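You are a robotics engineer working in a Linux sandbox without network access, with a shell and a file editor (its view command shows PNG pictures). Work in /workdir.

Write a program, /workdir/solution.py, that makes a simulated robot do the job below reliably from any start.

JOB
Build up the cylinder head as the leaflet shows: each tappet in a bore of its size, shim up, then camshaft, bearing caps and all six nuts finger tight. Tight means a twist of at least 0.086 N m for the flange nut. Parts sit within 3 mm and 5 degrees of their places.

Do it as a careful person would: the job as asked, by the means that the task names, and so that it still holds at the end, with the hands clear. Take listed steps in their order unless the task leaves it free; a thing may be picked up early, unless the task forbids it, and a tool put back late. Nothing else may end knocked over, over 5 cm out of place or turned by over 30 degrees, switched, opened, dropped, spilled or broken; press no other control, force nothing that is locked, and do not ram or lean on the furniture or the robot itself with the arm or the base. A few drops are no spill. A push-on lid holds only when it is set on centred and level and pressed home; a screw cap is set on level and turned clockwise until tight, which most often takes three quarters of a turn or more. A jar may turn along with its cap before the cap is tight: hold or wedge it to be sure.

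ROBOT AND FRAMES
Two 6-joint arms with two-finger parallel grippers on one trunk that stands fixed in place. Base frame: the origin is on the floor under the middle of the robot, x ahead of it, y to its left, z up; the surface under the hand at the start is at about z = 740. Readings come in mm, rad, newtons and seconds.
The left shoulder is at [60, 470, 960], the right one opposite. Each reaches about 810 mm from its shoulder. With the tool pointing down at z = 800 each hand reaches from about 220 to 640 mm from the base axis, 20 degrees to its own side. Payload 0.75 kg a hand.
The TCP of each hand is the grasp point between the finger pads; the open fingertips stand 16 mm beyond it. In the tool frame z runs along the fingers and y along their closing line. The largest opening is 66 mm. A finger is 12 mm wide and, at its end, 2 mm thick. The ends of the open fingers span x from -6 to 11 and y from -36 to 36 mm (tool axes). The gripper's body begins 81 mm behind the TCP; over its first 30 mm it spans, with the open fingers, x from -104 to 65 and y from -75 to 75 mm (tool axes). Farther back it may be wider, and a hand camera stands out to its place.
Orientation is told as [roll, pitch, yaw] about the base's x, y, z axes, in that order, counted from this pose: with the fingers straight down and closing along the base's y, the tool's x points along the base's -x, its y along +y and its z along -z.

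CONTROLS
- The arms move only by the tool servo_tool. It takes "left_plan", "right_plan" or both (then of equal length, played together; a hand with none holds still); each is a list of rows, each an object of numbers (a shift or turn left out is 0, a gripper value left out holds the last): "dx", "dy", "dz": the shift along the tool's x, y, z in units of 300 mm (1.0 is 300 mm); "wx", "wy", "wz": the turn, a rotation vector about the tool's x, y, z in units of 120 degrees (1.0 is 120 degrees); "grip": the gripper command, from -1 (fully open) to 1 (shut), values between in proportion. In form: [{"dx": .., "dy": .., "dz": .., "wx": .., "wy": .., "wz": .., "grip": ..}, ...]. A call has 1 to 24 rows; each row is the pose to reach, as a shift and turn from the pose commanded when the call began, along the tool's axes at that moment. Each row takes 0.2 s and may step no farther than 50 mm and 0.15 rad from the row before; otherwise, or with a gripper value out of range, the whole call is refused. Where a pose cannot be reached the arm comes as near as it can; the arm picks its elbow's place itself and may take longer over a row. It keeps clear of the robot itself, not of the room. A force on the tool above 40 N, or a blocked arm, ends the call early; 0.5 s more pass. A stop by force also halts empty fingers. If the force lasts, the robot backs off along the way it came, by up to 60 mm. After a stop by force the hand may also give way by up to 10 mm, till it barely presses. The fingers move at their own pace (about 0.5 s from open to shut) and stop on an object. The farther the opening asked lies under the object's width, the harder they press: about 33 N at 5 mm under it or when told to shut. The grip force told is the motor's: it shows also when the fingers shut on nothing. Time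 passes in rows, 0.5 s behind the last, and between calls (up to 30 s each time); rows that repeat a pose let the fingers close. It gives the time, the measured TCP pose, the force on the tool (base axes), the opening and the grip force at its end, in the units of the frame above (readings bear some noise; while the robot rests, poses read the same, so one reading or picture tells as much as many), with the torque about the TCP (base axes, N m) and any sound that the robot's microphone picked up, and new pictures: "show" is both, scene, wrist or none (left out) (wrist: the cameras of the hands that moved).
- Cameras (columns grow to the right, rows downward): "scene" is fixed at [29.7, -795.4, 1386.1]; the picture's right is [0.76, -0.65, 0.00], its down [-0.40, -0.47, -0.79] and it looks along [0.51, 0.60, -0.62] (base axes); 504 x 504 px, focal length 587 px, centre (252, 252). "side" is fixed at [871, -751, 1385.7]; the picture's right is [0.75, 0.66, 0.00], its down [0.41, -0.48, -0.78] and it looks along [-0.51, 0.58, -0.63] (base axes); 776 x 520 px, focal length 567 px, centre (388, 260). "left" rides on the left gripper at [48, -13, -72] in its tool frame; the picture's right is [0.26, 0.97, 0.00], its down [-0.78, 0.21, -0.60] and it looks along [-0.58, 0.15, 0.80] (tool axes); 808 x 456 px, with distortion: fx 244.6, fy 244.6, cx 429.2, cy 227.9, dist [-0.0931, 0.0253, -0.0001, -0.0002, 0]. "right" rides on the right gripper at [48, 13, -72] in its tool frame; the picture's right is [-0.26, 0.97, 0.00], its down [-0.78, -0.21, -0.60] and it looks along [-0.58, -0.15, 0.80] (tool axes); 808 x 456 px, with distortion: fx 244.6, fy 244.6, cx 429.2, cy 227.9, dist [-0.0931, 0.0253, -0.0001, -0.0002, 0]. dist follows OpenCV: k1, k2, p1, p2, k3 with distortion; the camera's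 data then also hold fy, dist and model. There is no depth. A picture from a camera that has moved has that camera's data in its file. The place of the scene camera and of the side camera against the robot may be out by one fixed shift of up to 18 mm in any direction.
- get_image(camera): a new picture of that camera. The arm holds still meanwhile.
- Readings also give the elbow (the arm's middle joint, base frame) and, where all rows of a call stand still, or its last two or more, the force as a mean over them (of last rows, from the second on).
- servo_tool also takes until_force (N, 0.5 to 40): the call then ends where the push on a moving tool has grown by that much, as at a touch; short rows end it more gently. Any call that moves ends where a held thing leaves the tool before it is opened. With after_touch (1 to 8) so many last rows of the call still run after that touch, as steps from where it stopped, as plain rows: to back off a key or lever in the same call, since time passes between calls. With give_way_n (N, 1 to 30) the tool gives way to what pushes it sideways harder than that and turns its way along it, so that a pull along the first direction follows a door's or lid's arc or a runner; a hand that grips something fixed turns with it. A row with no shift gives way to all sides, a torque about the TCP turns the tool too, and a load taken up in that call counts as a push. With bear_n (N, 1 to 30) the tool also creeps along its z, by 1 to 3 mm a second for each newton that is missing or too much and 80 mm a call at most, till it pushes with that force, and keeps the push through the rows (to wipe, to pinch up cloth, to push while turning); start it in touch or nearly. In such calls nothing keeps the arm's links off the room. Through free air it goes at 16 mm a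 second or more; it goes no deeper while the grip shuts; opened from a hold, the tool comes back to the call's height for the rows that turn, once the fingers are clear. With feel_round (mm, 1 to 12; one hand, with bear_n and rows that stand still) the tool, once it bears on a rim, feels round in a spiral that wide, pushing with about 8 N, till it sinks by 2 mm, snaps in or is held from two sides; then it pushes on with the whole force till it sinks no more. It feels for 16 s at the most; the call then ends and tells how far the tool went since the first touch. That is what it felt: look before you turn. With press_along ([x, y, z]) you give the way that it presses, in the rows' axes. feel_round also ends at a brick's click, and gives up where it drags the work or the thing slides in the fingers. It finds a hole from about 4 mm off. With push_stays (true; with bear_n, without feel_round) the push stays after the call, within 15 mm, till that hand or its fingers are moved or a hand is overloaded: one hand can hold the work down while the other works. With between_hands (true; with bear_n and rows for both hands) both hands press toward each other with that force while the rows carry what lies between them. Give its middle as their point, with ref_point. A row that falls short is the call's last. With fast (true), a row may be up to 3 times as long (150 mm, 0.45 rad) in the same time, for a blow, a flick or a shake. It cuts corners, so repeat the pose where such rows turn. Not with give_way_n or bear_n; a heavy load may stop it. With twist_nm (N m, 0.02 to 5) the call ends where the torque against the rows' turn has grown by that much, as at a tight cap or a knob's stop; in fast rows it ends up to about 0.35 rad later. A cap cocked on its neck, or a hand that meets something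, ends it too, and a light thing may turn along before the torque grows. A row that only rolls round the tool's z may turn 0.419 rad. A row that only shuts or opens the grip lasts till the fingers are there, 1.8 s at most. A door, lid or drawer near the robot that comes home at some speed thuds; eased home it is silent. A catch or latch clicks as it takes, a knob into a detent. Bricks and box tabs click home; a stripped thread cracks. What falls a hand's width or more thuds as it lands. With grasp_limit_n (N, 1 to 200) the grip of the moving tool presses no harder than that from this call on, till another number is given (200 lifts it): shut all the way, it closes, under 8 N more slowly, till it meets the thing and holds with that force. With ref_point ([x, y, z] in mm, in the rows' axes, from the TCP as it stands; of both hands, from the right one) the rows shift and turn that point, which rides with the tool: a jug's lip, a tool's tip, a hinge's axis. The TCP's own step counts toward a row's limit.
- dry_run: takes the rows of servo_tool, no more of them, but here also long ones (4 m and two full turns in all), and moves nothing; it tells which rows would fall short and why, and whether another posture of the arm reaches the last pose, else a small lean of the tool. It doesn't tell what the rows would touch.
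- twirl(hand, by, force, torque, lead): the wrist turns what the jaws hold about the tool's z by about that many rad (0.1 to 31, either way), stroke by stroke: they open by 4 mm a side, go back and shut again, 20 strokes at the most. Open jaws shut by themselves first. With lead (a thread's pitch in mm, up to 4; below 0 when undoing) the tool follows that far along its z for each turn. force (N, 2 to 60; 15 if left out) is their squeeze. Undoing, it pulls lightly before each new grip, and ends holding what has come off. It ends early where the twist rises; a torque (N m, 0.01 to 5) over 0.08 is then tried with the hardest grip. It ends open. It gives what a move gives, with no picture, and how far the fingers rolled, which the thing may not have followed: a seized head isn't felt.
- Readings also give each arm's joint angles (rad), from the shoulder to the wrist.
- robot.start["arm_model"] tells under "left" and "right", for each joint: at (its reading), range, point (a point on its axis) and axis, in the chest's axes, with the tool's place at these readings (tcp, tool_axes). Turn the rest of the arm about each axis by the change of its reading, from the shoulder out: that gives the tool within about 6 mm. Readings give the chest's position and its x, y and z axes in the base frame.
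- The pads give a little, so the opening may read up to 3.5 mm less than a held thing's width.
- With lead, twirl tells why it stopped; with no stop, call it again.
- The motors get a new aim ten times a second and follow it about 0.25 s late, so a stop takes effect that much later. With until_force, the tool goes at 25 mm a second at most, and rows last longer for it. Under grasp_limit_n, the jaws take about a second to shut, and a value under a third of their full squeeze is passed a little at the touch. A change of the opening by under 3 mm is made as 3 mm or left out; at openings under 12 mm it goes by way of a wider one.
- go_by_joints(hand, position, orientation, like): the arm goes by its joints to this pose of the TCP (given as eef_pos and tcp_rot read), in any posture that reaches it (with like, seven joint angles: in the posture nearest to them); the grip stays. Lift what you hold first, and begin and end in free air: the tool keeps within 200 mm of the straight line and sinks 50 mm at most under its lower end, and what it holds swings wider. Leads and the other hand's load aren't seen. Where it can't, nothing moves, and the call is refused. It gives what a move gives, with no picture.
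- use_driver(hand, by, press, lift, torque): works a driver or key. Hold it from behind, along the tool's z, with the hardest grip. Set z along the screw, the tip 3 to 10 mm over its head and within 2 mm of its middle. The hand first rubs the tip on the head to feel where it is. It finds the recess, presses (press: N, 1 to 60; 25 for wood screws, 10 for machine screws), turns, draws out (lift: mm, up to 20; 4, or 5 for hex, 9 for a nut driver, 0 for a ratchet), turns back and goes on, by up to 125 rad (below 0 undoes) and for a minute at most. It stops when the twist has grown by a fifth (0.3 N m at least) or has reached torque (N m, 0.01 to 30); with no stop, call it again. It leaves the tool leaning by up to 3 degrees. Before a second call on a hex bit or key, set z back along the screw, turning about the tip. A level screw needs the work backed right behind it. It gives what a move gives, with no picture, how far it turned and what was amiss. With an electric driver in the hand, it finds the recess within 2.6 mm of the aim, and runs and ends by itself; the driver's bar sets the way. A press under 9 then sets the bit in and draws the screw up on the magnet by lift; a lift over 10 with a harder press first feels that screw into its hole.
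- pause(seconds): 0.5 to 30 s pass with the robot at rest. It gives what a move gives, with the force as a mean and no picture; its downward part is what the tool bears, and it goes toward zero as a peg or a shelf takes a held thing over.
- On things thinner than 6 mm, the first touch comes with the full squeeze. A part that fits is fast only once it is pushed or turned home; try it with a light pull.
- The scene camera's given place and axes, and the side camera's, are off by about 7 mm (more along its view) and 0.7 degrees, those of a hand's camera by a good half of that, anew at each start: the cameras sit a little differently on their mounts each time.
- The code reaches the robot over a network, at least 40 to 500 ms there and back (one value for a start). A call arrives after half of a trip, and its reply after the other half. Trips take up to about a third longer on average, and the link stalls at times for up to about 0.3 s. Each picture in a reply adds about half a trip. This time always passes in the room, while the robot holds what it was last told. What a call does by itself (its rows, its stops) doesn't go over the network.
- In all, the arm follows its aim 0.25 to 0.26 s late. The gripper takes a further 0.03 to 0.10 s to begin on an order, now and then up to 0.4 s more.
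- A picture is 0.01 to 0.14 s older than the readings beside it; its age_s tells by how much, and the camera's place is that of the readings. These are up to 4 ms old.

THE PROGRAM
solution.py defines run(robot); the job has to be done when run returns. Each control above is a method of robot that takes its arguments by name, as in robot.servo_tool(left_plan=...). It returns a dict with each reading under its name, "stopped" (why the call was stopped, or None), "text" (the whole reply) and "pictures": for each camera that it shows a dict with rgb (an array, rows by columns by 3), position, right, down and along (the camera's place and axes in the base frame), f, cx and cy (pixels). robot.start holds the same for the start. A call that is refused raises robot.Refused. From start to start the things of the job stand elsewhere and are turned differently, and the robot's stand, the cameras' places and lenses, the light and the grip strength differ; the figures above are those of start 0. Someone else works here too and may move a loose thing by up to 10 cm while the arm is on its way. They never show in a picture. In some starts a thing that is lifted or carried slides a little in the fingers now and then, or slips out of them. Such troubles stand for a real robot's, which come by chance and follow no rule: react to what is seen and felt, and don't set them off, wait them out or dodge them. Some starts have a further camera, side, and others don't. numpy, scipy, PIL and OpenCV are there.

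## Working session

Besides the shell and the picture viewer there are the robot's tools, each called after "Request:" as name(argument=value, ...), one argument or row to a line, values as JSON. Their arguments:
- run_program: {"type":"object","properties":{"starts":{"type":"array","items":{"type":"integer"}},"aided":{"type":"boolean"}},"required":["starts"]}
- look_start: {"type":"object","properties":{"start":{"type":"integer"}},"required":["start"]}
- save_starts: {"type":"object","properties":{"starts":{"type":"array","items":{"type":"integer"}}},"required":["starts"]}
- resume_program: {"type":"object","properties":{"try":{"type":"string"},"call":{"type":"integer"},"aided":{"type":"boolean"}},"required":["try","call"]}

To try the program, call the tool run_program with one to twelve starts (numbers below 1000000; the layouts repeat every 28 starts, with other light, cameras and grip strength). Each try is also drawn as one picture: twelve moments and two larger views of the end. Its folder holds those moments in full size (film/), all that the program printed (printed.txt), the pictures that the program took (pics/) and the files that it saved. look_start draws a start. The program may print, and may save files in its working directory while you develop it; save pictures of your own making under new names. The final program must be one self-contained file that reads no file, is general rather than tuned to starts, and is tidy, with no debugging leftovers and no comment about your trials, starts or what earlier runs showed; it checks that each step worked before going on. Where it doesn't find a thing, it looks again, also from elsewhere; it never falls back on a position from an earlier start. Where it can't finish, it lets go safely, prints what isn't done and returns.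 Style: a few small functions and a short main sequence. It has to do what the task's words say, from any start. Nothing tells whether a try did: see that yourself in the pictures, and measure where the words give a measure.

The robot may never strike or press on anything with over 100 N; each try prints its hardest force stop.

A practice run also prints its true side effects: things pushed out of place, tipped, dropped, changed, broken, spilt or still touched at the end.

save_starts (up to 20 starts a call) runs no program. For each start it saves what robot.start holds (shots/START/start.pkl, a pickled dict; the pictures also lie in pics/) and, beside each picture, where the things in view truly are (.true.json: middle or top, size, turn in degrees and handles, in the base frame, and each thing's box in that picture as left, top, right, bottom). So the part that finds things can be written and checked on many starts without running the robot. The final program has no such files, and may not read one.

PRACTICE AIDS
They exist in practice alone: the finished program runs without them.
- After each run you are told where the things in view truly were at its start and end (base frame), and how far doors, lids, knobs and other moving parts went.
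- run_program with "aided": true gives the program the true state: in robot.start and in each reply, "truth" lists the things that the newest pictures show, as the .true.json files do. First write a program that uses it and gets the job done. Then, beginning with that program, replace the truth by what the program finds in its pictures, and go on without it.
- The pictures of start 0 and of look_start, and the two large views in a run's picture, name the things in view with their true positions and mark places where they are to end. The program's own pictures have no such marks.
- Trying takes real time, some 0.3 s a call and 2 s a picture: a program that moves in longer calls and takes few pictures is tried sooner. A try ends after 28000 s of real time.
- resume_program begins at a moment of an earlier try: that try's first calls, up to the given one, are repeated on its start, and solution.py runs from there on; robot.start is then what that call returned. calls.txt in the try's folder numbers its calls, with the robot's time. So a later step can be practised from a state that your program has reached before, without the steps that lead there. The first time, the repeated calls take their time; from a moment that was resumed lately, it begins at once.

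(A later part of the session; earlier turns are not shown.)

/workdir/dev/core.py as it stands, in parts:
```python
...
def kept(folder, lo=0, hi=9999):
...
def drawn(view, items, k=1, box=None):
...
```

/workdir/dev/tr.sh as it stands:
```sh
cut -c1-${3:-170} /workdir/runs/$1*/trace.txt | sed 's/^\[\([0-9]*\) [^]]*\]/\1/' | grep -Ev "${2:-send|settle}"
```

```bash
cd /workdir && cat dev/dt.sh; sh dev/dt.sh 045_start180 915 960 | cut -c1-220 | head -120
```

```text
# detailed trace: sh dt.sh RUN from to [exclude]
sh /workdir/dev/tr.sh $1 "${4:-xxxx}" 400 | awk -v a=$2 -v b=$3 '$1>=a && $1<=b' | sed 's/  */ /g; s/send \(.\)[a-z]* /\1/; s/\.0\([],]\)/\1/g; s/stopped in row.*hand): //; s/; the commanded.*//; s/, / /g' | cut -c1-135
915 l2 at [616.2 88.8 896.2] e [4 -5 -6 -1 -6 4] q [-609 982 596 19 1060 -161] w 12.0 F [-9.9 5.5 0.7] 
915 lower [0.2 -0.7 4.6] strain 4.62
916 l2 at [616.5 88.6 896.1] e [4 -9 15 1 -9 5] q [-609 988 584 18 1068 -161] w 12.0 F [4.1 -3.2 9.5] 
916 lower [0.4 -0.8 4.5] strain 0.72
917 l2 at [617.5 89.1 894.9] e [3 -7 4 -0 12 5] q [-608 987 591 20 1058 -161] w 12.0 F [1.5 -2.2 5.3] 
917 lower [1.5 -0.4 3.4] strain 3.08
918 l2 at [617.4 89.1 895.2] e [-4 -15 6 -2 10 1] q [-608 987 592 18 1059 -156] w 12.0 F [14.2 -8.7 7.8] 
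918 lower [1.4 -0.4 3.6] strain 0.0
919 l2 at [617.5 89.1 894.9] e [-3 -7 2 -4 14 -5] q [-608 984 597 19 1053 -156] w 12.0 F [4.9 -2.5 6.2] 
919 lower [1.5 -0.4 3.4] strain 2.67
920 l2 at [617.6 89 894.9] e [-4 -15 7 -3 11 -5] q [-608 985 596 18 1054 -157] w 12.0 F [15.3 -8.7 9.3] 
920 lower [1.6 -0.5 3.3] strain 0.0
921 l2 at [616.6 89.5 896.2] e [-3 -28 14 -4 -2 -4] q [-608 985 590 19 1066 -159] w 12.0 F [3.8 -0.5 3.2] 
921 lower [0.5 0.1 4.6] strain 0.0
922 l2 at [617.6 89 895] e [-2 -7 2 -6 7 2] q [-609 984 598 22 1052 -162] w 12.0 F [8 -5.6 6.8] 
922 lower [1.7 -0.5 3.5] strain 2.83
923 l2 at [617.6 89.1 895.2] e [-4 -32 11 -1 4 -2] q [-608 986 593 17 1057 -155] w 12.0 F [13.7 -7.4 6.9] 
923 lower [1.6 -0.4 3.6] strain 0.0
924 l2 at [617.4 89.2 895] e [-3 -16 -6 -7 19 -1] q [-608 979 608 21 1045 -159] w 12.0 F [5.4 -2.2 2.6] 
924 lower [1.5 -0.4 3.5] strain 0.0
925 l2 at [617.4 89.2 895.2] e [-3 -9 5 -6 14 -4] q [-608 979 608 21 1045 -159] w 12.0 F [14.8 -9.3 10] 
925 lower [1.5 -0.4 3.7] strain 0.7
926 l2 at [617.4 89.2 895.1] e [-3 -9 6 -6 12 -5] q [-608 979 608 21 1045 -159] w 12.0 F [11.1 -7.4 7.5] 
926 lower [1.5 -0.4 3.6] strain 1.36
927 l2 at [617.4 89.2 895.1] e [-3 -8 7 -6 11 -5] q [-608 979 608 21 1045 -159] w 12.0 F [10.3 -6.8 7.3] 
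927 lower [1.5 -0.4 3.6] strain 2.03
928 l2 at [617.6 89.1 894.9] e [-3 -9 10 -5 9 -3] q [-608 981 606 21 1046 -161] w 12.0 F [13.6 -8.8 10.8] 
928 lower [1.7 -0.5 3.4] strain 1.04
929 l2 at [616.7 89.8 895.8] e [-3 -17 4 -7 7 5] q [-609 976 611 23 1049 -163] w 12.0 F [-1.2 1.5 0.8] 
929 lower [0.8 0.3 4.3] strain 0.0
930 l2 at [616.8 89.7 895.9] e [-3 -10 9 -8 1 6] q [-609 979 605 24 1053 -163] w 12.0 F [1.6 -0.4 4] 
930 lower [0.9 0.3 4.3] strain 0.0
931 l2 at [616.8 89.7 895.9] e [-3 -8 7 -7 2 6] q [-609 979 605 24 1053 -163] w 12.0 F [3.4 -1.6 4.9] 
932 head (104 0.76) [-0.1 -0.1 0.2 0.7 -0.5 0.2]
932 in hand (123 0.79) [-0.3 3 -1.3 2.4 -0.6 -2.4] w 12.0 lean 0.58 TRUE [621 83 881] yaw -59.0 tilt 1 off [ 2.1 3.8 -2.6]
932 lowered [0.4 -0.3 -0.2 0.6 0.9 4]
933 l4 at [616 90.4 896.2] e [-0 -32 -7 0 -9 -1] q [-609 977 605 24 1059 -162] w 29.0 F [-2.6 1.9 -2.1] 
934 l6 at [614.6 91.9 936.7] e [-0 -41 -30 -2 7 2] q [-609 966 494 23 1175 -153] w 29.0 F [-1.5 0.6 -3.4] 
935 head (105 0.88) [-0.2 -0 0 0.4 -0.8 -0.4]
935 inspect (22 0.28) [-0 -0 0.1 -5.9 -4.2 -3.5] TRUE [622 119 821] yaw 22.0 tilt 98 off [ -6.7 -29.7 42.8]
935 LOST flange nut [615.3 89.3 857.8] TRUE [622 119 821] yaw 22.0 tilt 98 off [ -6.7 -29.7 42.8]
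935 TROUBLE the flange nut is gone
936 cross left 780 [567.2 166.1 917.5]
937 l7 at [566.2 166.2 916.4] e [3 -48 -12 -4 11 0] q [-497 837 742 -150 1400 681] w 29.0 F [11.9 -6.3 -0.1] 
938 l1 at [564.7 167.4 916.2] e [2 -42 -25 -3 13 -2] q [-496 831 755 -151 1398 683] w 66.0 F [13.3 -8.3 0.4] 
939 cross left 780 [561.7 142.7 917.5]
940 l6 at [562.2 143.1 919.2] e [-3 -3 -20 0 1 -5] q [-571 838 733 -38 1362 -3] w 66.0 F [-10.1 5.4 -1.5] 
941 cross left 780 [539.4 122.5 917.5]
942 l6 at [539.8 121.9 919.6] e [-3 -10 -8 5 1 -5] q [-657 842 722 70 1406 -698] w 66.0 F [-9.4 7.9 -0.8] 
943 cross left 780 [505.6 143 917.5]
944 l11 at [506.6 143.1 917.3] e [1 -58 15 -4 -14 3] q [-585 657 1068 -156 1261 713] w 66.0 F [10.9 -5.9 0.3] 
945 cross left 780 [585.7 182.8 917.5]
946 l6 at [584.2 183.3 919.6] e [4 4 -33 1 10 -11] q [-494 830 745 -39 1360 -2] w 66.0 F [-12.1 6.6 -2.1] 
947 cross left 780 [330 430 1030]
948 l20 at [331.5 432.3 1032.7] e [-8 -29 17 5 -20 -16] q [-179 -501 2177 35 1100 -234] w 66.0 F [5 -0.7 2] 
948 cross right 780 [565.4 -165.8 922.9]
949 r20 at [565.7 -163.1 923.2] e [-1 -17 2 5 -4 -14] q [494 842 715 131 1456 -711] w 29.0 F [-12.5 -6.1 -1.7] 
950 r1 at [566.3 -162.6 921.1] e [-2 -20 1 6 1 -12] q [494 845 716 130 1451 -713] w 66.0 F [3.1 1.8 0.7] 
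951 cross right 780 [330 -430 1030]
952 r20 at [329.6 -429.3 1028.4] e [-5 -23 -2 -5 -2 1] q [183 -507 2201 -53 1114 200] w 66.0 F [5.4 1.6 1.7] 
952 cross left 780 [596.6 319.6 917.5]
953 l17 at [596.8 318.5 918.8] e [1 -6 -13 -10 2 13] q [-230 668 1044 -149 1266 701] w 66.0 F [-10.4 3.2 -1.7] 
954 cross left 780 [330 430 1030]
955 l17 at [331.7 428.1 1029.5] e [12 -28 5 -2 -1 6] q [-199 -501 2190 43 1082 -256] w 66.0 F [4.8 -1.4 2] 
955 cross right 780 [472.4 -132.7 922.9]
956 r15 at [471.4 -132.7 924.3] e [2 -1 -18 1 2 -4] q [670 532 1267 25 1174 -42] w 66.0 F [-6.8 -4.7 -0.9] 
957 cross right 780 [330 -430 1030]
958 r15 at [328.3 -429.9 1032.5] e [-7 -13 4 0 -13 1] q [185 -517 2195 -58 1125 201] w 66.0 F [5 1.3 2.5] 
958 cross left 780 [451.8 274.3 917.5]
959 l11 at [451.5 274.5 919.7] e [-2 3 -14 2 -8 -3] q [-509 254 1723 95 1002 -781] w 66.0 F [-5.3 3 0.4] 
960 cross left 780 [330 430 1030]
```

```bash
cd /workdir && cat dev/sheet.py | head -40; ls /tmp/store | grep 045; ls /tmp/store/045_start180 | awk -F_ '$1>=930 && $1<=960' | head -30; sh dev/dt.sh 045_start180 885 915 | cut -c1-200
```

```text
import sys,glob; sys.path.insert(0,'/workdir/dev')
from core import *
def sheet(run,calls,out,k=3,half=70,draw=True):
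    ims=[]
    for v in kept('/tmp/store/'+run,min(calls),max(calls)):
        d=v.info
        if d['call'] in calls and d['kind']:
            K=KIND[d['kind']];F=d['frame']
            im=drawn(v,[(K.shape,F)] if draw else [],k,(carried(F,(K.shape.low+K.shape.high)/2),half));cv2.putText(im,'%s %d'%(d['tag'],d['call']),(5,15),0,.5,(0,255,255));ims.append(im)
    while len(ims)%3: ims.append(ims[0]*0)
    cv2.imwrite(out,np.vstack([np.hstack(ims[i:i+3]) for i in range(0,len(ims),3)]))
if __name__=='__main__': sheet(sys.argv[1],eval(sys.argv[2]),'/workdir/tmp/z.png',*map(eval,sys.argv[3:]))
045_start170
045_start174
045_start176
045_start178
045_start179
045_start180
045_start184
045_start186
045_start189
045_start190
045_start191
045_start193
885 locate (93 0.6) [0 -0 -1.3 -0.6 -0.8 0.5]
886 l1 at [408.1 -52.7 823.1] e [-1 -21 -10 -5 2 4] q [-904 829 1161 -400 674 679] w 29.0 F [2.1 -1.5 -0.1] 
887 l7 at [407 -53.3 784.6] e [3 -11 -4 -13 -7 15] q [-903 903 1155 -443 626 749] w 29.0 F [-5.1 5.6 3.3] 
888 locate (113 0.73) [0 -0 0.1 0.7 -0.1 -0.2]
888 centre [1.4 -0.9 11.1]
889 l2 at [405 -53.1 781.7] e [-4 -12 4 4 1 -6] q [-902 907 1157 -458 627 766] w 29.0 F [-0.1 -1.2 1.7] 
889 centre [-0.7 -0.7 8.1]
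890 l2 at [406.4 -50.8 778] e [0 -10 0 3 -5 -7] q [-899 912 1161 -457 622 767] w 29.0 F [-1.3 1.1 1.6] 
890 centre [0.6 1.6 4.4]
891 l2 at [407.7 -53.2 778.8] e [-3 -7 -9 -15 -5 13] q [-902 915 1153 -448 616 750] w 29.0 F [-6.5 7.2 4.1] 
891 centre [2.1 -0.8 5.2]
892 l2 at [404.6 -52.7 776.4] e [0 -8 4 -7 -1 8] q [-906 916 1156 -439 620 754] w 29.0 F [1.2 -0.3 0.9] 
892 centre [-1.1 -0.2 2.8]
893 l2 at [405.3 -54.1 775.8] e [5 -8 -9 -8 -8 3] q [-907 921 1149 -442 617 747] w 29.0 F [-6.2 6.6 1.9] 
893 lower [-0.3 -1.7 2.2] strain 0.46
894 l2 at [406.4 -53.3 774.8] e [3 -7 2 -1 -2 3] q [-904 922 1154 -449 611 751] w 29.0 F [1.1 -1.6 1.4] 
894 lower [0.7 -0.9 1.2] strain 1.82
895 l2 at [405.5 -51.9 773.4] e [-1 -24 6 -6 -6 8] q [-904 923 1153 -442 619 750] w 29.0 F [1.9 -2.3 0.5] 
895 lower [-0.1 0.6 -0.2] strain 0.0
895 centre [-0.1 0.6 0.8]
896 locate (104 0.68) [0.1 -0 1.5 -0.1 -0 0.3]
896 grasp error [-0.8 -0.8 -1.2 -0.7 0 -0.1] TRUE [408 -58 758] yaw -111.0 tilt 0 off [-1.8 1.8 -0.4]
897 l3 at [405.7 -52.1 773.1] e [-1 -24 2 0 1 4] q [-904 922 1157 -447 613 755] w 12.0 F [4 -5.1 2.9] 
897 shut 12.0 13
898 l6 at [408.1 -54 811.3] e [0 -54 -5 -5 3 5] q [-904 859 1144 -409 673 705] w 12.0 F [4.4 -5.7 -4.7] 
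899 in hand (111 0.73) [-0.9 3 -0.6 1.8 -0.3 -1.1] w 12.0 lean 3.03 TRUE [410 -61 796] yaw -111.0 tilt 1 off [-1.1 2.6 -0.5]
899 STOP seat [621.8 86.3 868.2] lean 0.0 0 hand 30.0 30.0
899 cross left 840 [617 88.6 921.1]
900 l3 at [408.2 -53.8 841.8] e [-1 -51 -15 2 -1 -5] q [-903 810 1129 -386 733 674] w 12.0 F [-1 -0.2 -3.4] 
901 l8 at [614.2 88.8 922.7] e [4 14 -59 4 28 -1] q [-614 975 523 28 1141 -156] w 12.0 F [-11.9 7.9 -2] 
902 head (115 0.86) [-0.2 0.2 -0.1 -0.6 -0.4 -0.1]
902 in hand (122 0.79) [-0.6 2.4 -0.9 2.1 -0.4 -1.6] w 12.0 lean 0.31 TRUE [619 83 908] yaw -59.0 tilt 2 off [ 0.1 3.4 -1.7]
903 l5 at [615.4 87.8 901] e [4 -20 -8 -2 0 1] q [-614 972 602 28 1059 -163] w 12.0 F [2.4 -0.9 0.3] 
904 head (104 0.81) [-0.2 0 0.1 0.2 -0.7 -0.1]
904 in hand (126 0.81) [-0.5 2.8 -1.2 2.5 -0.6 -2.4] w 12.0 lean 0.6 TRUE [620 81 886] yaw -59.0 tilt 1 off [ 0.8 4.3 -1.8]
904 centre [-0.5 -1.5 1.2]
905 l2 at [614.5 91.1 896.2] e [2 -11 -4 -1 -4 -5] q [-610 974 609 24 1066 -165] w 12.0 F [-12.6 8 -0.9] 
905 centre [-1.7 1.9 -3.6]
906 l2 at [617 88.7 895.3] e [-3 -34 -31 1 16 -3] q [-610 975 615 24 1040 -167] w 12.0 F [12.5 -8 0] 
906 centre [1.1 -0.7 -4.4]
907 l2 at [616.5 89.7 896.3] e [-3 -34 -34 -0 20 1] q [-610 976 610 28 1050 -167] w 12.0 F [2.8 -1.6 -0.6] 
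907 centre [0.6 0.4 -3.5]
908 l2 at [614.9 89.6 896.5] e [-2 -35 -30 -5 10 -0] q [-612 978 603 29 1064 -170] w 12.0 F [-1.1 0.4 -2.9] 
908 centre [-1.2 0.4 -3.3]
909 l2 at [615.3 89.4 898.3] e [3 -34 -26 -3 6 3] q [-612 978 597 27 1067 -168] w 12.0 F [1.1 -1.4 -1.8] 
910 head (103 0.82) [-0.2 0.1 -0 0.2 -0.7 -0.1]
910 in hand (124 0.79) [-0.3 3 -1.2 2.6 -0.6 -2.7] w 12.0 lean 0.41 TRUE [620 83 884] yaw -58.0 tilt 2 off [ 1.4 3.7 -3. ]
910 centre [-0.7 0 -1.7]
911 l2 at [616.1 89.8 900.3] e [3 -31 -24 -6 6 7] q [-611 976 596 28 1066 -168] w 12.0 F [-4.7 2.4 -3.5] 
911 centre [0.2 0.4 0.3]
911 lower [0.2 0.4 8.7] strain 0.0
912 l2 at [616.8 88.8 899.2] e [1 -9 -12 -4 1 -1] q [-610 977 598 24 1058 -159] w 12.0 F [3.2 -2.6 1.9] 
912 lower [1 -0.6 7.7] strain 1.5
913 l2 at [615.6 89 896.2] e [4 -11 3 -3 1 -1] q [-610 980 599 21 1061 -163] w 12.0 F [7.7 -5.8 10.8] 
913 lower [-0.4 -0.4 4.6] strain 0.0
914 l2 at [615.6 89.1 896.3] e [4 -10 1 -4 -14 6] q [-611 984 592 22 1068 -164] w 12.0 F [-6.9 4.5 1.9] 
914 lower [-0.5 -0.3 4.7] strain 0.08
915 l2 at [616.2 88.8 896.2] e [4 -5 -6 -1 -6 4] q [-609 982 596 19 1060 -161] w 12.0 F [-9.9 5.5 0.7] 
915 lower [0.2 -0.7 4.6] strain 4.62
```

```bash
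cd /workdir && cat src/4_arm.py
```

```text
# ---------------------------------------------------------------- arms

UPPER_ARM, FOREARM, HAND = np.array([59.55, 0.0, 300.0]), 300.0, 199.8
EASY_REACH, FULL_REACH = 585.0, 600.0
JOINT_AXES = (Z, Y, Y, Z, Y, Z)
LOWEST = np.array([-2.9, -1.7, 0.42, -2.9, 0.25, -2.9])
HIGHEST = np.array([2.9, 1.21, 3.0, 2.9, 2.1, 2.9])
ARM_WEIGHTS, SHOULDER_LIFTS = np.array([8.5, 8.0, 3.9]), 12.2
GIVE, FRICTION = np.array([[0, 3.46, 1.75, 13, 6, 0], [2.7, 13.3, 6.7, 2.5, 3.2, 4]]) / 1000
OFFSET_SPREAD = np.array([1.5, 0.6, 0.8, 3.0, 1.5, 2.5]) * DEG


def links(shoulder, angles):
    """The frames of the six joints, and last that of the tool."""
    frames = [shift(shoulder)]
    for angle, axis, arm in zip(angles, JOINT_AXES, (0, 0, UPPER_ARM, 0, FOREARM * Z, 0)):
        frames.append(frames[-1] @ shift(arm) @ turn(angle * axis))
    return frames[1:] + [frames[-1] @ shift(HAND * Z)]


def joint_rates(shoulder, angles, point):
    """How the tool turns and how its point shifts with each joint."""
    frames = links(shoulder, angles)
    axes = np.array([frame[:3, :3] @ axis for frame, axis in zip(frames, JOINT_AXES)])
    return np.c_[axes, np.cross(axes, [point - frame[:3, 3] for frame in frames[:6]])].T


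def joint_angles(shoulder, tool):
    """The joint angles for one tool pose or many; the elbow comes out straight where it is out of reach."""
    wrist = tool[..., :3, 3] - HAND * tool[..., :3, 2] - shoulder
    upper, crank = length(UPPER_ARM), np.arctan2(UPPER_ARM[0], UPPER_ARM[2])
    bend = np.arccos(np.clip((length(wrist) ** 2 - upper ** 2 - FOREARM ** 2) / (2 * upper * FOREARM), -1, 1))
    waist = np.arctan2(wrist[..., 1], wrist[..., 0])
    lift = (np.arctan2(length(wrist[..., :2]), wrist[..., 2])
            - np.arctan2(FOREARM * np.sin(bend), upper + FOREARM * np.cos(bend)) - crank)
    forearm = Rotation.from_euler("ZY", np.stack([waist, lift + bend + crank], -1))
    rest = forearm.inv().as_matrix() @ tool[..., :3, :3]
    return np.stack([waist, lift, bend + crank, np.arctan2(rest[..., 1, 2], rest[..., 0, 2]), lean(rest),
                     np.arctan2(rest[..., 2, 1], -rest[..., 2, 0])], -1)


def camera_pose(picture):
    axes = np.transpose([picture["right"], picture["down"], picture["along"]])
    return pose(Rotation.from_matrix(axes).as_matrix(), picture["position"])


class Arm:
    """One arm. Its poses are true ones: the readings, corrected by the joints' learnt offsets."""

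    def __init__(self, robot, side):
        self.robot, self.side = robot, side
        self.way = 1 if side == "left" else -1
        self.shoulder = np.array([60.0, 470.0 * self.way, 960.0])
        self.offsets, self.weight = np.zeros(6), 0.0
        self.load = self.hold = self.grasp = None
        self.handiest = np.array([400, 400 * self.way, BENCH + 2])
        self.parking = shift([330, 430 * self.way, 1030]) @ pointing(0, 20 * DEG)
        self.read(robot.start)
        self.command, self.astray = self.reading, False
        self.mount = inverse(self.reading) @ camera_pose(robot.start["pictures"][side])

    def read(self, reply):
        rotation = Rotation.from_euler("xyz", reply[self.side + "_tcp_rot"]).as_matrix()
        self.reading = pose(rotation, reply[self.side + "_eef_pos"]) @ DOWN
        self.motors = joint_angles(self.shoulder, self.reading)
        self.opening = reply[self.side + "_grip_width"]
        self.reply = reply
        if self.load:
            self.load.frame = self.tool @ inverse(self.grasp)

    def order(self, control, **arguments):
        try:
            self.read(control(**arguments))
        except self.robot.Refused as refusal:
            raise Trouble(refusal) from None

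    @property
    def tool(self):
        return links(self.shoulder, self.motors + self.offsets)[-1]

    def motors_for(self, tool):
        return joint_angles(self.shoulder, tool) - self.offsets

    def room(self, tool):
        """How far the joints stay from their limits in this pose; below zero it is out of reach."""
        motors = self.motors_for(tool)
        return np.minimum(motors - LOWEST, HIGHEST - motors).min(-1)

    def drawn_in(self, tool, reach=FULL_REACH):
        """The pose, brought as much nearer to the shoulder as the wrist needs to be within that reach."""
        wrist = tool[:3, 3] - HAND * tool[:3, 2] - self.shoulder
        excess = length(wrist[:2]) - np.sqrt(reach ** 2 - wrist[2] ** 2)
        return shift(-max(excess, 0) * unit(wrist * [1, 1, 0])) @ tool

    def torques(self, motors):
        """The N m that the weights at elbow, wrist and hand put on the joints."""
        frames, torques = links(self.shoulder, motors), np.zeros(6)
        for index, weight in zip((2, 4, 6), ARM_WEIGHTS + [0, 0, self.weight]):
            torques[:index] -= weight * joint_rates(self.shoulder, motors, frames[index][:3, 3])[5, :index] / 1000
        return torques

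    def leads(self, motors):
        """By how much the joints' commands have to lead them: to bear arm and load, and to overcome friction."""
        sag = -GIVE * self.torques(motors)
        return sag, FRICTION + 0.303 * np.abs(sag)

    def spared(self, path):
        """The path as the arm can go it: where the shoulder is too weak to rise, the elbow lifts the hand outward."""
        result = [self.motors]
        for motors in path:
            if motors[1] < result[-1][1] and self.torques(motors)[1] > SHOULDER_LIFTS:
                *_, wrist, tool = links(self.shoulder, motors)
                forearm = (wrist - links(self.shoulder, [motors[0], *result[-1][1:]])[2])[:3, 3]
                outward = np.sqrt(FOREARM ** 2 - forearm[2] ** 2) - length(forearm[:2])
                motors = joint_angles(self.shoulder, shift(outward * unit(forearm * [1, 1, 0])) @ tool)
            result.append(motors)
        return np.array(result[1:])

    def send(self, commands, openings=None):
        """Plays a row for each commanded pose, and more rows where a step is too long."""
        plan, last = [], self.command
        for command, opening in zip(commands, openings or itertools.repeat(None)):
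            step = to_six(inverse(last) @ command)
            count = 1 + int(max(length(step[:3]) / 0.145, length(step[3:]) / 48))
            plan += [(last @ from_six(step * (index + 1) / count), opening) for index in range(count)]
            last = command
        while plan:
            rows = []
            for frame, opening in plan[:24]:
                step = to_six(inverse(self.command) @ frame) / np.repeat([120 * DEG, 300], 3)
                rows.append(dict(zip(("wx", "wy", "wz", "dx", "dy", "dz"), step.tolist())))
                if opening is not None:
                    rows[-1]["grip"] = float(np.clip(1 - opening / 33, -1, 1))
            self.order(self.robot.servo_tool, **{self.side + "_plan": rows})
            self.command, plan = frame, plan[24:]
            trace("send", self.side, len(rows), "at", self.tool[:3, 3].round(1), "e", ((joint_angles(self.shoulder, self.command) - self.motors) * 1000).round(), "q", (self.motors * 1000).round(), "w", self.opening, "F", self.reply[self.side + "_wrist_force"], self.reply["stopped"] or "", level=2) #D
            if self.reply["stopped"]:
                self.command, self.astray = self.reading, True
                raise Trouble(self.reply["stopped"])

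    def follow(self, path, openings=None):
        """Runs through motor angles; each command leads its joint by what gravity and friction take."""
        if np.any(path < LOWEST - 0.4) or np.any(path > HIGHEST + 0.4):
            raise Trouble("the way is out of reach")
        path = np.clip(self.spared(path), LOWEST - 0.08, HIGHEST + [0.08, 0, 0.08, 0.08, 0.08, 0.08])
        commands, way = [], 0
        for motors, step in zip(path, np.diff([self.motors, *path], axis=0)):
            way = np.clip(step / 0.001, -1, 1) if step.any() else way
            sag, friction = self.leads(motors)
            commands.append(links(self.shoulder, motors + sag + way * friction)[-1])
        self.send(commands, openings)

    def arc(self, start, end):
        """The motor angles on the way from one pose to another when all joints turn evenly."""
        start, end = self.motors_for(start), self.motors_for(end)
        count = 1 + int(max(np.abs(end - start) / [0.07, 0.02 if self.weight else 0.07, 0.1, 0.12, 0.12, 0.13]))
        return np.linspace(start, end, count + 1)[1:]

    def line(self, start, end, pace):
        """The motor angles on the straight way from one pose to another, so many mm apart."""
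        step = to_six(inverse(start) @ end)
        count = 1 + int(max(length(step[3:]), 200 * length(step[:3])) / pace)
        parts = np.linspace(0, 1, count + 1)[1:]
        return self.motors_for(np.array([self.drawn_in(start @ from_six(step * part)) for part in parts]))

    def swing(self, tool):
        self.follow(self.arc(self.tool, tool))

    def slide(self, tool, pace=6.0):
        self.follow(self.line(self.tool, tool, pace))

    def jump(self, tool):
        """Goes to a pose by the robot's own means, after which the commanded pose is known."""
        motors, = self.spared([self.motors_for(tool)])
        target = links(self.shoulder, motors + self.leads(motors)[0])[-1]
        angles = Rotation.from_matrix((target @ DOWN)[:3, :3]).as_euler("xyz")
        like = np.insert(motors * np.where([1, 0, 0, 1, 0, 1], -self.way, 1), 2, 0)
        self.order(self.robot.go_by_joints, hand=self.side, position=target[:3, 3].tolist(),
                   orientation=angles.tolist(), like=like.tolist())
        self.astray = bool(self.reply["stopped"])
        self.command = self.reading if self.astray else target

    def grip(self, opening, rows=1):
        self.send([self.command] * rows, [opening] * rows)

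    def let_go(self, opening):
        """Stops pressing and bearing, then opens the fingers."""
        self.load, self.weight = None, 0.0
        self.follow(np.array([self.motors] * 4), [None, None, opening, opening])

    @property
    def strain(self):
        """By how much the joints trail their commands beyond what gravity and friction explain."""
        sag, friction = self.leads(self.motors)
        lag = joint_angles(self.shoulder, self.command) - self.motors - sag
        return lag - np.clip(lag, -friction, friction)

    def miss(self, tool, point):
        """How the tool has to turn, and how a point of it has to shift, to get to this pose."""
        return np.r_[to_six(tool @ inverse(self.tool))[:3], carried(tool, point) - carried(self.tool, point)]

    def nudge(self, miss, point):
        """Makes up a small miss; the turn counts for little, so that the sticky shoulder never has to rise."""
        weights = np.repeat([40, 1], 3)
        rates = weights[:, None] * joint_rates(self.shoulder, self.motors + self.offsets, carried(self.tool, point))
        for _ in range(2):
            step = np.linalg.solve(rates.T @ rates + 35 ** 2 * np.eye(6), rates.T @ (weights * miss))
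            rates[:, 1] *= step[1] > 0
        sag, friction = self.leads(self.motors)
        friction += np.maximum(self.strain * np.sign(step), 0) / [2, 1, 2, 2, 2, 2]
        self.send([links(self.shoulder, self.motors + step + sag + np.clip(step / 0.0005, -1, 1) * friction)[-1]] * 2)

    def centre(self, tool, point, within):
        """Brings a point of the tool to where it lies in this pose, or over it."""
        for _ in range(5):
            miss = self.miss(tool, point)
            trace("centre", -miss[3:], level=1) #D
            if length(miss[3:5]) < within and miss[5] < 1.5:
                break
            self.nudge(np.r_[np.clip(miss[:5], -9, 9), np.clip(miss[5], -2, 5)], point)

    def lower(self, tool, point, guided=0.0):
        """Lowers the tool to this pose or till it rests on something; it hardly steers once a guide has taken over."""
        for _ in range(15 + int(guided)):
            miss = self.miss(tool, point)
            trace("lower", -miss[3:], "strain", self.strain[1] * 1000, level=1) #D
            height, inside = -miss[5], guided + miss[5] > min(3.5, 0.45 * guided)
            if height < 0.8 or self.strain[1] > 0.013 + 0.0015 * self.weight:
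                break
            step = min(height, 2 if guided and not inside else 5)
            self.nudge(np.r_[np.clip(miss[:5], -2, 2) * (not inside or length(miss[3:5]) > 3), -step], point)

    def stroke(self, nut, hold, start, end):
        """The motor angles while the hand turns clockwise about a nut, from one angle to another."""
        angles = np.linspace(start, end, 2 + int(abs(end - start) / 0.135))[1:]
        return self.motors_for(np.array([nut @ turn(-angle * Z) @ hold for angle in angles]))

    def ratchet(self, nut, hold, feeling):
        """Opens, goes back, shuts and turns a nut by a sixth; when feeling, tells whether it stayed put."""
        back = [*self.stroke(nut, hold, SIXTH, SIXTH)] * 2 + [*self.stroke(nut, hold, SIXTH, 0)]
        ahead = back[-1:] * 2 + ([] if feeling else [*self.stroke(nut, hold, 0, SIXTH)])
        self.follow(np.array(back + ahead), [None, 24] + [None] * (len(back) - 1) + [0] + [None] * len(ahead))
        narrowest = self.opening
        for start in np.arange(3 * feeling) * SIXTH / 3:
            self.follow(self.stroke(nut, hold, start, start + SIXTH / 3))
            narrowest = min(narrowest, self.opening)
            trace("fine", self.opening, self.reply[self.side + "_moment"], level=1) #D
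            if self.opening > narrowest + 0.7:
                return True
        return False

    def bearing(self, point):
        return np.arctan2(*(point - self.shoulder)[1::-1])

    def vantage(self, target, distance, tilt=25 * DEG, swerve=0.0, spin=0.0):
        """A pose that shows the target from that far, or from as near as the arm reaches."""
        for lower in np.arange(0, 1, 0.05):
            tool = pointing(self.bearing(target) + swerve, tilt - lower) @ turn(spin * Z)
            tool = shift(target - carried(tool, self.mount[:3, 3] + distance * unit(Z - 0.3 * X))) @ tool
            tool = self.drawn_in(tool, EASY_REACH)
            if self.room(tool) > 0.05:
                return tool
        raise Trouble("no place to look from")

    def view(self):
        picture = self.robot.get_image(camera=self.side)["pictures"][self.side]
        return View(picture, self.tool @ self.mount, [(finger_shape(self.opening), self.tool)])

    def find_mount(self):
        """Learns how the camera sits on the hand from the outlines of the fingers."""
        sights = []
        for opening in (30, 66):
            self.grip(opening, 2)
            view = self.view()
            view.camera, view.blinds = self.mount, []
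            sights.append((view, finger_shape(self.opening)))
        match = best(fit(sights, shift(offset), [0.01, 0.01, 0.01, 4, 4, 4], (16, 8, 4, 2, 2))
                     for offset in 4 * np.r_[np.eye(3), -np.eye(3)])
        trace("mount", self.side, to_six(match.frame), match[:2]) #D
        self.mount = inverse(match.frame) @ self.mount


class Gauge:
    """Finds the head's place and the offsets of both arms' joints from all sights of the head."""

    def __init__(self, arms, head):
        self.arms, self.head, self.sights = arms, head, []

    def add(self, arm, seen):
        self.sights.append((arm, arm.motors, inverse(arm.tool) @ seen))
        for _ in range(3 if len(self.sights) < 12 else 1):
            self.refine()

    def refine(self):
        stiffness = 1 / np.r_[OFFSET_SPREAD, OFFSET_SPREAD, 1, 300, 300, 3] ** 2
        matrix = np.diag(stiffness)
        pull = -stiffness * np.r_[self.arms[0].offsets, self.arms[1].offsets, 0, 0, 0, self.head[2, 3] - DECK]
        for arm, motors, seen in self.sights:
            tool = links(arm.shoulder, motors + arm.offsets)[-1]
            point, error = tool[:3, 3], self.head @ inverse(tool @ seen)
            miss = np.r_[to_six(error)[:3], carried(error, point) - point]
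            rates, first = np.zeros((6, 16)), 6 * self.arms.index(arm)
            rates[:, first:first + 6] = joint_rates(arm.shoulder, motors + arm.offsets, point)
            rates[:, 12] = -np.r_[Z, np.cross(Z, point - self.head[:3, 3])]
            rates[3:, 13:] = -np.eye(3)
            weights = 1 / (np.repeat([0.15 * DEG, 0.5], 3) * max(1, length(seen[:3, 3]) / 150)) ** 2
            if len(self.sights) > 8:
                weights /= 1 + miss ** 2 @ weights / 30
            matrix += rates.T * weights @ rates
            pull += rates.T * weights @ miss
        step = np.linalg.solve(matrix, pull)
        for arm, change in zip(self.arms, (step[:6], step[6:12])):
            arm.offsets = arm.offsets + change
        self.head = upright(self.head[:3, 3] + step[13:], heading(self.head) + step[12])
```

```bash
cd /workdir && cat dev/core.py | head -5; grep -n "def kept" -A22 dev/*.py | head -60; grep -n "def drawn" -A20 dev/*.py | head -40; ls /tmp/store/045_start180 | tail -100 | head -30
```

```text
"""Builds up the cylinder head: tappets, camshaft, bearing caps and nuts.

The hand cameras match the edges of simple models of the parts. The bolted head
serves as a gauge by which both arms learn the errors of their joints.
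Lengths are in mm and angles in rad; a pose is a 4 x 4 matrix.
dev/core.py:1897:def kept(folder, lo=0, hi=9999):
dev/core.py-1898-    import glob
dev/core.py-1899-    out = []
dev/core.py-1900-    for name in sorted(glob.glob(folder + "/views*.pkl")):
dev/core.py-1901-      with open(name, "rb") as f:
dev/core.py-1902-        while True:
dev/core.py-1903-            try: d = _pickle.load(f)
dev/core.py-1904-            except EOFError: break
dev/core.py-1905-            if not lo <= d.get("call", 0) <= hi: continue
dev/core.py-1906-            v = View(dict(rgb=cv2.imdecode(d["jpg"], 1), f=d["focal"][0], fy=d["focal"][1], cx=d["centre"][0] + .5, cy=d["centre"][1] + .5, dist=d["lens"]), d["camera"])
dev/core.py-1907-            if "tool" in d: v.blinds = [(finger_shape(d["opening"]), d["tool"])]
dev/core.py-1908-            if "parts" in d: v.blinds += [(HEAD, d["head"])] + [(KIND[n].shape, F) for n, F in d["parts"]]
dev/core.py-1909-            v.info = d; out.append(v)
dev/core.py-1910-    return out
dev/core.py-1911-def drawn(view, items, k=1, box=None):
dev/core.py-1912-    im = cv2.resize(view.rgb[..., ::-1], None, fx=k, fy=k, interpolation=cv2.INTER_CUBIC)
dev/core.py-1913-    for shape, frame in items:
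dev/core.py-1914-        for p in view.edges(shape, frame)[1]:
dev/core.py-1915-            cv2.circle(im, tuple((((p + .5) * k - .5) * 16).round().astype(int).tolist()), 12 if k < 2 else 20, (255, 0, 255), -1, cv2.LINE_AA, 4)
dev/core.py-1916-    if box is not None:
dev/core.py-1917-        c = np.clip(view.pixels(np.array(box[0], float)), box[1], view.size - box[1]); x0, y0 = ((c - box[1]) * k).astype(int); n = int(2 * box[1] * k)
dev/core.py-1918-        im = im[y0:y0 + n, x0:x0 + n].copy()
dev/core.py-1919-    return im
--
dev/dbg.py:40:def kept(folder, lo=0, hi=9999):
dev/dbg.py-41-    import glob
dev/dbg.py-42-    out = []
dev/dbg.py-43-    for name in sorted(glob.glob(folder + "/views*.pkl")):
dev/dbg.py-44-      with open(name, "rb") as f:
dev/dbg.py-45-        while True:
dev/dbg.py-46-            try: d = _pickle.load(f)
dev/dbg.py-47-            except EOFError: break
dev/dbg.py-48-            if not lo <= d.get("call", 0) <= hi: continue
dev/dbg.py-49-            v = View(dict(rgb=cv2.imdecode(d["jpg"], 1), f=d["focal"][0], fy=d["focal"][1], cx=d["centre"][0] + .5, cy=d["centre"][1] + .5, dist=d["lens"]), d["camera"])
dev/dbg.py-50-            if "tool" in d: v.blinds = [(finger_shape(d["opening"]), d["tool"])]
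dev/dbg.py-51-            if "parts" in d: v.blinds += [(HEAD, d["head"])] + [(KIND[n].shape, F) for n, F in d["parts"]]
dev/dbg.py-52-            v.info = d; out.append(v)
dev/dbg.py-53-    return out
dev/dbg.py-54-def drawn(view, items, k=1, box=None):
dev/dbg.py-55-    im = cv2.resize(view.rgb[..., ::-1], None, fx=k, fy=k, interpolation=cv2.INTER_CUBIC)
dev/dbg.py-56-    for shape, frame in items:
dev/dbg.py-57-        for p in view.edges(shape, frame)[1]:
dev/dbg.py-58-            cv2.circle(im, tuple((((p + .5) * k - .5) * 16).round().astype(int).tolist()), 12 if k < 2 else 20, (255, 0, 255), -1, cv2.LINE_AA, 4)
dev/dbg.py-59-    if box is not None:
dev/dbg.py-60-        c = np.clip(view.pixels(np.array(box[0], float)), box[1], view.size - box[1]); x0, y0 = ((c - box[1]) * k).astype(int); n = int(2 * box[1] * k)
dev/dbg.py-61-        im = im[y0:y0 + n, x0:x0 + n].copy()
dev/dbg.py-62-    return im
dev/core.py:699:    def drawn_in(self, tool, reach=FULL_REACH):
dev/core.py-700-        """The pose, brought as much nearer to the shoulder as the wrist needs to be within that reach."""
dev/core.py-701-        wrist = tool[:3, 3] - HAND * tool[:3, 2] - self.shoulder
dev/core.py-702-        excess = length(wrist[:2]) - np.sqrt(reach ** 2 - wrist[2] ** 2)
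dev/core.py-703-        return shift(-max(excess, 0) * unit(wrist * [1, 1, 0])) @ tool
dev/core.py-704-
dev/core.py-705-    def torques(self, motors):
dev/core.py-706-        """The N m that the weights at elbow, wrist and hand put on the joints."""
dev/core.py-707-        frames, torques = links(self.shoulder, motors), np.zeros(6)
dev/core.py-708-        for index, weight in zip((2, 4, 6), ARM_WEIGHTS + [0, 0, self.weight]):
dev/core.py-709-            torques[:index] -= weight * joint_rates(self.shoulder, motors, frames[index][:3, 3])[5, :index] / 1000
dev/core.py-710-        return torques
dev/core.py-711-
dev/core.py-712-    def leads(self, motors):
dev/core.py-713-        """By how much the joints' commands have to lead them: to bear arm and load, and to overcome friction."""
dev/core.py-714-        sag = -GIVE * self.torques(motors)
dev/core.py-715-        return sag, FRICTION + 0.303 * np.abs(sag)
dev/core.py-716-
dev/core.py-717-    def spared(self, path):
dev/core.py-718-        """The path as the arm can go it: where the shoulder is too weak to rise, the elbow lifts the hand outward."""
dev/core.py-719-        result = [self.motors]
--
dev/core.py:1911:def drawn(view, items, k=1, box=None):
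dev/core.py-1912-    im = cv2.resize(view.rgb[..., ::-1], None, fx=k, fy=k, interpolation=cv2.INTER_CUBIC)
dev/core.py-1913-    for shape, frame in items:
dev/core.py-1914-        for p in view.edges(shape, frame)[1]:
dev/core.py-1915-            cv2.circle(im, tuple((((p + .5) * k - .5) * 16).round().astype(int).tolist()), 12 if k < 2 else 20, (255, 0, 255), -1, cv2.LINE_AA, 4)
dev/core.py-1916-    if box is not None:
dev/core.py-1917-        c = np.clip(view.pixels(np.array(box[0], float)), box[1], view.size - box[1]); x0, y0 = ((c - box[1]) * k).astype(int); n = int(2 * box[1] * k)
dev/core.py-1918-        im = im[y0:y0 + n, x0:x0 + n].copy()
dev/core.py-1919-    return im
dev/core.py-1920-KIND = {k.name: k for k in KINDS}
dev/core.py-1921-def save(job, name):
dev/core.py-1922-    d = dict(arms=[{k: getattr(a, k) for k in ("offsets", "command", "mount", "astray")} for a in job.arms], head=job.scene.head, cradle=job.scene.cradle, job={k: getattr(job, k) for k in ("last_seen", "lost")}, bare=job.scene.bare_spots, firsts=[(k.name, f) for k, f in job.scene.first_places],
dev/core.py-1923-             parts=[{**vars(p), "kind": p.kind.name, "seat": next((i for i, s in enumerate(SEATS) if s is p.seat), None)} for p in job.scene.parts], calls=_STATE["calls"])
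dev/core.py-1924-    _pickle.dump(d, open("%s.pkl" % name, "wb")); trace("SAVED", name, _STATE["calls"])
dev/core.py-1925-def load(robot, path):
dev/core.py-1926-    d = _pickle.load(open(path, "rb"))
dev/core.py-1927-    robot.start.setdefault("pictures", {})
dev/core.py-1928-    for s in ("left", "right"): robot.start["pictures"].setdefault(s, dict(right=X, down=Y, along=Z, position=Z))
found.pkl
seat0.pkl
seat1.pkl
seat10.pkl
seat11.pkl
seat2.pkl
seat3.pkl
seat4.pkl
seat5.pkl
seat6.pkl
seat7.pkl
seat8.pkl
seat9.pkl
trace.txt
views00.pkl
views01.pkl
views02.pkl
views03.pkl
views04.pkl
views05.pkl
views06.pkl
views07.pkl
```

```bash
cd /workdir && cat src/3_vision.py
```

```text
# ---------------------------------------------------------------- vision

STANDING, SEATED = [0.004, 0.004, 0.2, 8, 8, 2], [0.03, 0.03, 0.1, 3, 3, 5]
LOOSE, FALLEN, IN_HAND = [0.1, 0.1, 0.1, 6, 6, 6], [0.1, 0.1, 0.2, 8, 8, 3], [0.02, 0.04, 0.02, 2, 0.7, 2]


def sampled(image, pixels):
    return cv2.remap(image, pixels.astype(np.float32), None, cv2.INTER_LINEAR, borderMode=cv2.BORDER_REPLICATE)


class View:
    """A picture with its camera's pose and the things (shape, pose) that may block its sight."""

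    def __init__(self, picture, camera, blinds=()):
        self.rgb, self.camera, self.blinds = picture["rgb"], camera, list(blinds)
        self.focal = np.array([picture["f"], picture.get("fy", picture["f"])])
        self.centre = np.array([picture["cx"], picture["cy"]]) - 0.5
        self.lens = picture.get("dist", np.zeros(5))
        self.size = np.array(self.rgb.shape[1::-1])
        self.cache, self.at_hand = {}, False

    def pixels(self, points):
        """Where points of the base frame appear; far outside if they are out of sight."""
        local = carried(inverse(self.camera), points)
        flat = local[..., :2] / np.maximum(local[..., 2:], 1)
        square = (flat ** 2).sum(-1, keepdims=True)
        flat = flat * (1 + square * (self.lens[0] + square * self.lens[1]))
        return np.where((local[..., 2:] > 15) & (square < 4.4), flat * self.focal + self.centre, -99)

    def grey(self, colour):
        if colour not in self.cache:
            self.cache[colour] = cv2.GaussianBlur(colour(self.rgb.astype(np.float32)), (0, 0), 0.6)
        return self.cache[colour]

    def slopes(self, colour, blur):
        """The way in which the picture gets brighter, with strong edges all counted alike."""
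        if (colour, blur) not in self.cache:
            grey = cv2.GaussianBlur(self.grey(colour), (0, 0), blur)
            slopes = np.dstack([cv2.Sobel(grey, -1, 1, 0), cv2.Sobel(grey, -1, 0, 1)]) * (blur / 3.2)
            slopes /= length(slopes)[..., None] + 25
            self.cache[colour, blur] = np.pad(slopes[1:-1, 1:-1], ((1, 1), (1, 1), (0, 0)))
        return self.cache[colour, blur]

    def shows(self, points, own=None):
        """Which points are in the picture and not behind anything but their own shape."""
        pixels = self.pixels(points)
        seen = ((pixels > 3) & (pixels < self.size - 4)).all(1)
        for shape, frame in self.blinds:
            local = carried(inverse(frame), np.r_[points[seen], self.camera[None, :3, 3]])
            if shape is not own and np.all((local.max(0) > shape.low) & (local.min(0) < shape.high)):
                seen[seen] = ~shape.hides(local[:-1], local[-1], 0.5)
        return seen

    def is_bare(self, spot):
        """Whether the top round this point is in sight and shows no edge."""
        patch = spot + np.mgrid[-45:46:2, -45:46:2, :1].reshape(3, -1).T
        if not self.shows(patch[::9]).all():
            return False
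        return length(sampled(self.slopes(brightness, 1.5), self.pixels(patch)[None])).max() < 0.3

    def is_warm(self, shape, frame):
        """Whether the picture is redder than blue where this thing would be."""
        pixels = self.pixels(carried(frame, (shape.skin + shape.middle) / 2))
        red, _, blue = sampled(self.rgb, pixels[None])[0].sum(0)
        return red > 1.1 * blue

    def edges(self, shape, frame, blind=True):
        """The visible samples: points, pixels, the way to the brighter side, and whether that is known."""
        eye = carried(inverse(frame), self.camera[:3, 3])
        rows = shape.samples(eye)
        rays = unit(eye - rows[:, :3])
        facing = (rays * rows[:, 9:12]).sum(1)
        mirrored = (2 * facing[:, None] * rows[:, 9:12] - rays) @ frame[2, :3]
        dull = (np.abs(rows[:, 12]) == SHINY) & (mirrored < 0.08)
        rows[dull, 12] = 0
        keen = shape.dull and (self.at_hand or shape.dull is not shape.colour and abs(frame[2, 2]) < 0.5)
        rows = rows[(facing > 0.08) & (~dull | bool(keen))]
        if shape.colour is not not_black:
            rows = rows[~shape.hides(rows[:, :3], eye)]
        if blind:
            rows = rows[self.shows(carried(frame, rows[:, :3]), shape)]
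        pixels, along, inward = (self.pixels(carried(frame, rows[:, :3] + 0.1 * step))
                                 for step in (0, rows[:, 3:6], rows[:, 6:9]))
        normals = unit((along - pixels)[:, ::-1] * [-1, 1])
        flipped = ((inward - pixels) * normals).sum(1) * np.where(rows[:, 12] < 0, -1, 1) < 0
        return rows[:, :3], pixels, np.where(flipped[:, None], -normals, normals), rows[:, 12] != 0


def seek(grey, pixels, normals, signed, reach):
    """How far along its normal each sample's edge lies in the picture, and how strong it is."""
    steps = np.arange(-reach - 1, reach + 1.01, 0.5)
    profile = 0
    for aside in (-1, 0, 1):
        spots = (pixels + aside * normals[:, ::-1] * [-1, 1])[:, None] + steps[:, None] * normals[:, None]
        profile += sampled(grey, spots) / 3
    rise = profile[:, 2:] - profile[:, :-2]
    rise = np.where(signed[:, None], rise, np.abs(rise))
    before, middle, after, steps = rise[:, :-2], rise[:, 1:-1], rise[:, 2:], steps[2:-2]
    peaks = (middle >= after) & (middle > before) & (middle > 4)
    merit = peaks * np.sqrt(np.abs(middle)) * np.exp(-0.7 * (steps / reach) ** 2)
    top = np.arange(len(pixels)), merit.argmax(1)
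    bend = np.minimum(before[top] - 2 * middle[top] + after[top], -1e-6)
    return steps[top[1]] + np.clip((before[top] - after[top]) / bend, -1, 1) / 4, middle[top] * peaks[top]


class Match(namedtuple("Match", "count share frame grade")):
    """How many of a shape's visible samples, and what share of them, lie on edges in this pose.

    The grade also weighs how strong these edges are and how exactly they are met.
    """

    @property
    def score(self):
        return self.count * self.share

    @property
    def evidence(self):
        """By how many the count exceeds what chance would give."""
        return self.count * (1 - 0.35 / max(self.share, 0.01))


def best(matches):
    return max(matches, key=lambda match: match.score)


def fit(sights, guess, spread, reaches=(6, 4, 3, 2, 2), pivot=np.eye(4)):
    """Moves a pose till the edges lie on those of the pictures; sights are pairs (view, shape).

    spread tells how far it may turn about and shift along the pivot's axes, which ride with the shape.
    A seventh unknown takes up how far blur lets all bright faces bleed into the dark.
    """
    start, drift, stiffness = guess @ pivot, np.zeros(7), np.diag(0.5 / np.square([*spread, 0.15]))
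    for reach in reaches:
        frames = start @ [from_six(drift[:6] + way) for way in np.eye(7, 6, -1) * 1e-4] @ inverse(pivot)
        rows = []
        for view, shape in sights:
            points, pixels, normals, signed = view.edges(shape, frames[0])
            if len(points) < 8:
                return Match(0, 0.0, guess, -np.inf)
            found = seek(view.grey(shape.colour), pixels, normals, signed, reach)
            if shape.dull:
                found = np.where(signed, found, seek(view.grey(shape.dull), pixels, normals, signed, reach))
            rates = ((view.pixels(carried(frames[1:], points)) - pixels) * normals).sum(2) * 1e4
            rows.append(np.r_[found, rates, [signed]])
        (gaps, strength), rates = np.split(np.hstack(rows), [2])
        step = np.zeros(7)
        for _ in range(6):
            trusted = rates * np.minimum(strength / 20, 1) / (1 + ((gaps - step @ rates) * 4 / reach) ** 2)
            step = np.linalg.solve(trusted @ rates.T + stiffness, trusted @ gaps - stiffness @ drift)
        drift[:6] += step[:6]
    gaps = gaps - step @ rates
    found, grades = (strength > 6) & (np.abs(gaps) < 1), strength / (strength + 25) * np.exp(-2 * gaps ** 2)
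    frame = from_six(to_six(start @ from_six(drift[:6]) @ inverse(pivot)))
    return Match(found.sum(), found.mean(), frame, (grades - 0.2).sum())


def sweep(view, shape, frames, span, step, spread, tries):
    """Shifts these poses over a level grid and fits the shape where it matches best; the best comes first."""
    ticks = np.arange(-span, span + 0.1, step)
    grid = np.stack(np.meshgrid(ticks, ticks, [0]), -1)[:, :, 0]
    pitch = step * view.focal[0] / length(frames[0][:3, 3] - view.camera[:3, 3])
    slopes, merits = view.slopes(shape.colour, round(np.clip(0.6 * pitch, 1, 3), 1)), []
    for frame in frames:
        points, _, normals, signed = view.edges(shape, frame, blind=False)
        chosen = np.flatnonzero(signed)[::1 + signed.sum() // 64]
        merit = np.zeros(grid.shape[:2])
        for point, normal in zip(carried(frame, points[chosen]), normals[chosen]):
            rise = sampled(slopes, view.pixels(point + grid)) @ normal
            merit += rise * np.abs(rise) / len(chosen)
        merits.append(merit)
    merit, which = np.max(merits, axis=0), np.argmax(merits, axis=0)
    peaks = np.argwhere((merit >= cv2.dilate(merit, np.ones((5, 5)))) & (merit > 0))
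    peaks = sorted(map(tuple, peaks), key=lambda peak: -merit[peak])[:tries]
    reaches = (int(1.5 * pitch) + 3, 4, 3, 2, 2)
    guesses = [shift(grid[peak]) @ frames[which[peak]] for peak in peaks] or frames[:1]
    matches = [fit([(view, shape)], guess, spread, reaches, pose(guess[:3, :3].T, shape.middle)) for guess in guesses]
    return sorted(matches, key=lambda match: -match.score)


def refind(view, shape, guesses, spread, unlikely=()):
    """Finds a thing close to one of the guesses; a tipped or an unlikely pose has to match clearly better."""
    pivot = pose(guesses[0][:3, :3].T, shape.middle)
    plain = best([fit([(view, shape)], guess, spread, pivot=pivot) for guess in guesses]
                 + sweep(view, shape, guesses, 9, 1.5, spread, 2))
    if plain.share > 0.85:
        return plain
    tips = [turn(tilt * DEG * turn(way * DEG * Z)[:3, 0]) for tilt in (0, 10, 20, 30) for way in range(0, 360, 30)]
    other = best([fit([(view, shape)], guess, spread, pivot=pivot) for guess in unlikely]
                 + sweep(view, shape, guesses[0] @ pivot @ tips[11:] @ inverse(pivot), 12, 1.5, LOOSE, 4))
    return other if other.score > 1.25 * plain.score else plain


def find_in_hand(view, shape, guess, spread, pivot):
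    """Finds a part that may have slid between the pads, or turned about their closing line (the pivot's y)."""
    plain = best(fit([(view, shape)], guess, spread, reaches, pivot)
                 for reaches in ((2, 2, 2), (4, 3, 2, 2), (8, 5, 3, 2)))
    turns = [turn(angle * DEG * Y) for angle in range(-48, 49, 4)]
    rough = sweep(view, shape, guess @ pivot @ turns @ inverse(pivot), 10.5, 1.5, LOOSE, 4)[0]
    slip = from_six(to_six(inverse(guess @ pivot) @ rough.frame @ pivot) * [0, 1, 0, 1, 0, 1])
    slid = fit([(view, shape)], guess @ pivot @ slip @ inverse(pivot), spread, pivot=pivot)
    return slid if slid.score > 1.15 * plain.score else plain
```

```bash
cd /workdir && cat > tmp/a.py <<'E'
from core import *
vs=[v for v in kept('/tmp/store/045_start180',930,947)]
print([(v.info['tag'],v.info['call']) for v in vs])
ims=[]
P=np.array([622.,122,821])
for v in vs:
    if v.info['tag'] in('survey','inspect'):
        im=drawn(v,[],3,(P,60))
        cv2.putText(im,'%s %d'%(v.info['tag'],v.info['call']),(5,15),0,.5,(0,255,255));ims.append(im)
while len(ims)%3: ims.append(ims[0]*0)
cv2.imwrite('/workdir/tmp/z.png',np.vstack([np.hstack(ims[i:i+3]) for i in range(0,len(ims),3)]))
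E
dev/py ../tmp/a.py; grep -h "lowered" runs/0{38,39,40,42,45}*/trace.txt 2>/dev/null | wc -l; ls runs | cut -d_ -f1 | sort | uniq -c | tail -15
```

```text
[('hand', 932), ('inspect', 935), ('survey', 939), ('survey', 941), ('survey', 943), ('survey', 945), ('survey', 947)]
732
      1 031
      3 032
      3 033
      6 034
      8 035
     12 036
      1 037
      1 038
     12 039
     12 040
     12 041
      1 042
      1 043
     12 044
     12 045
```

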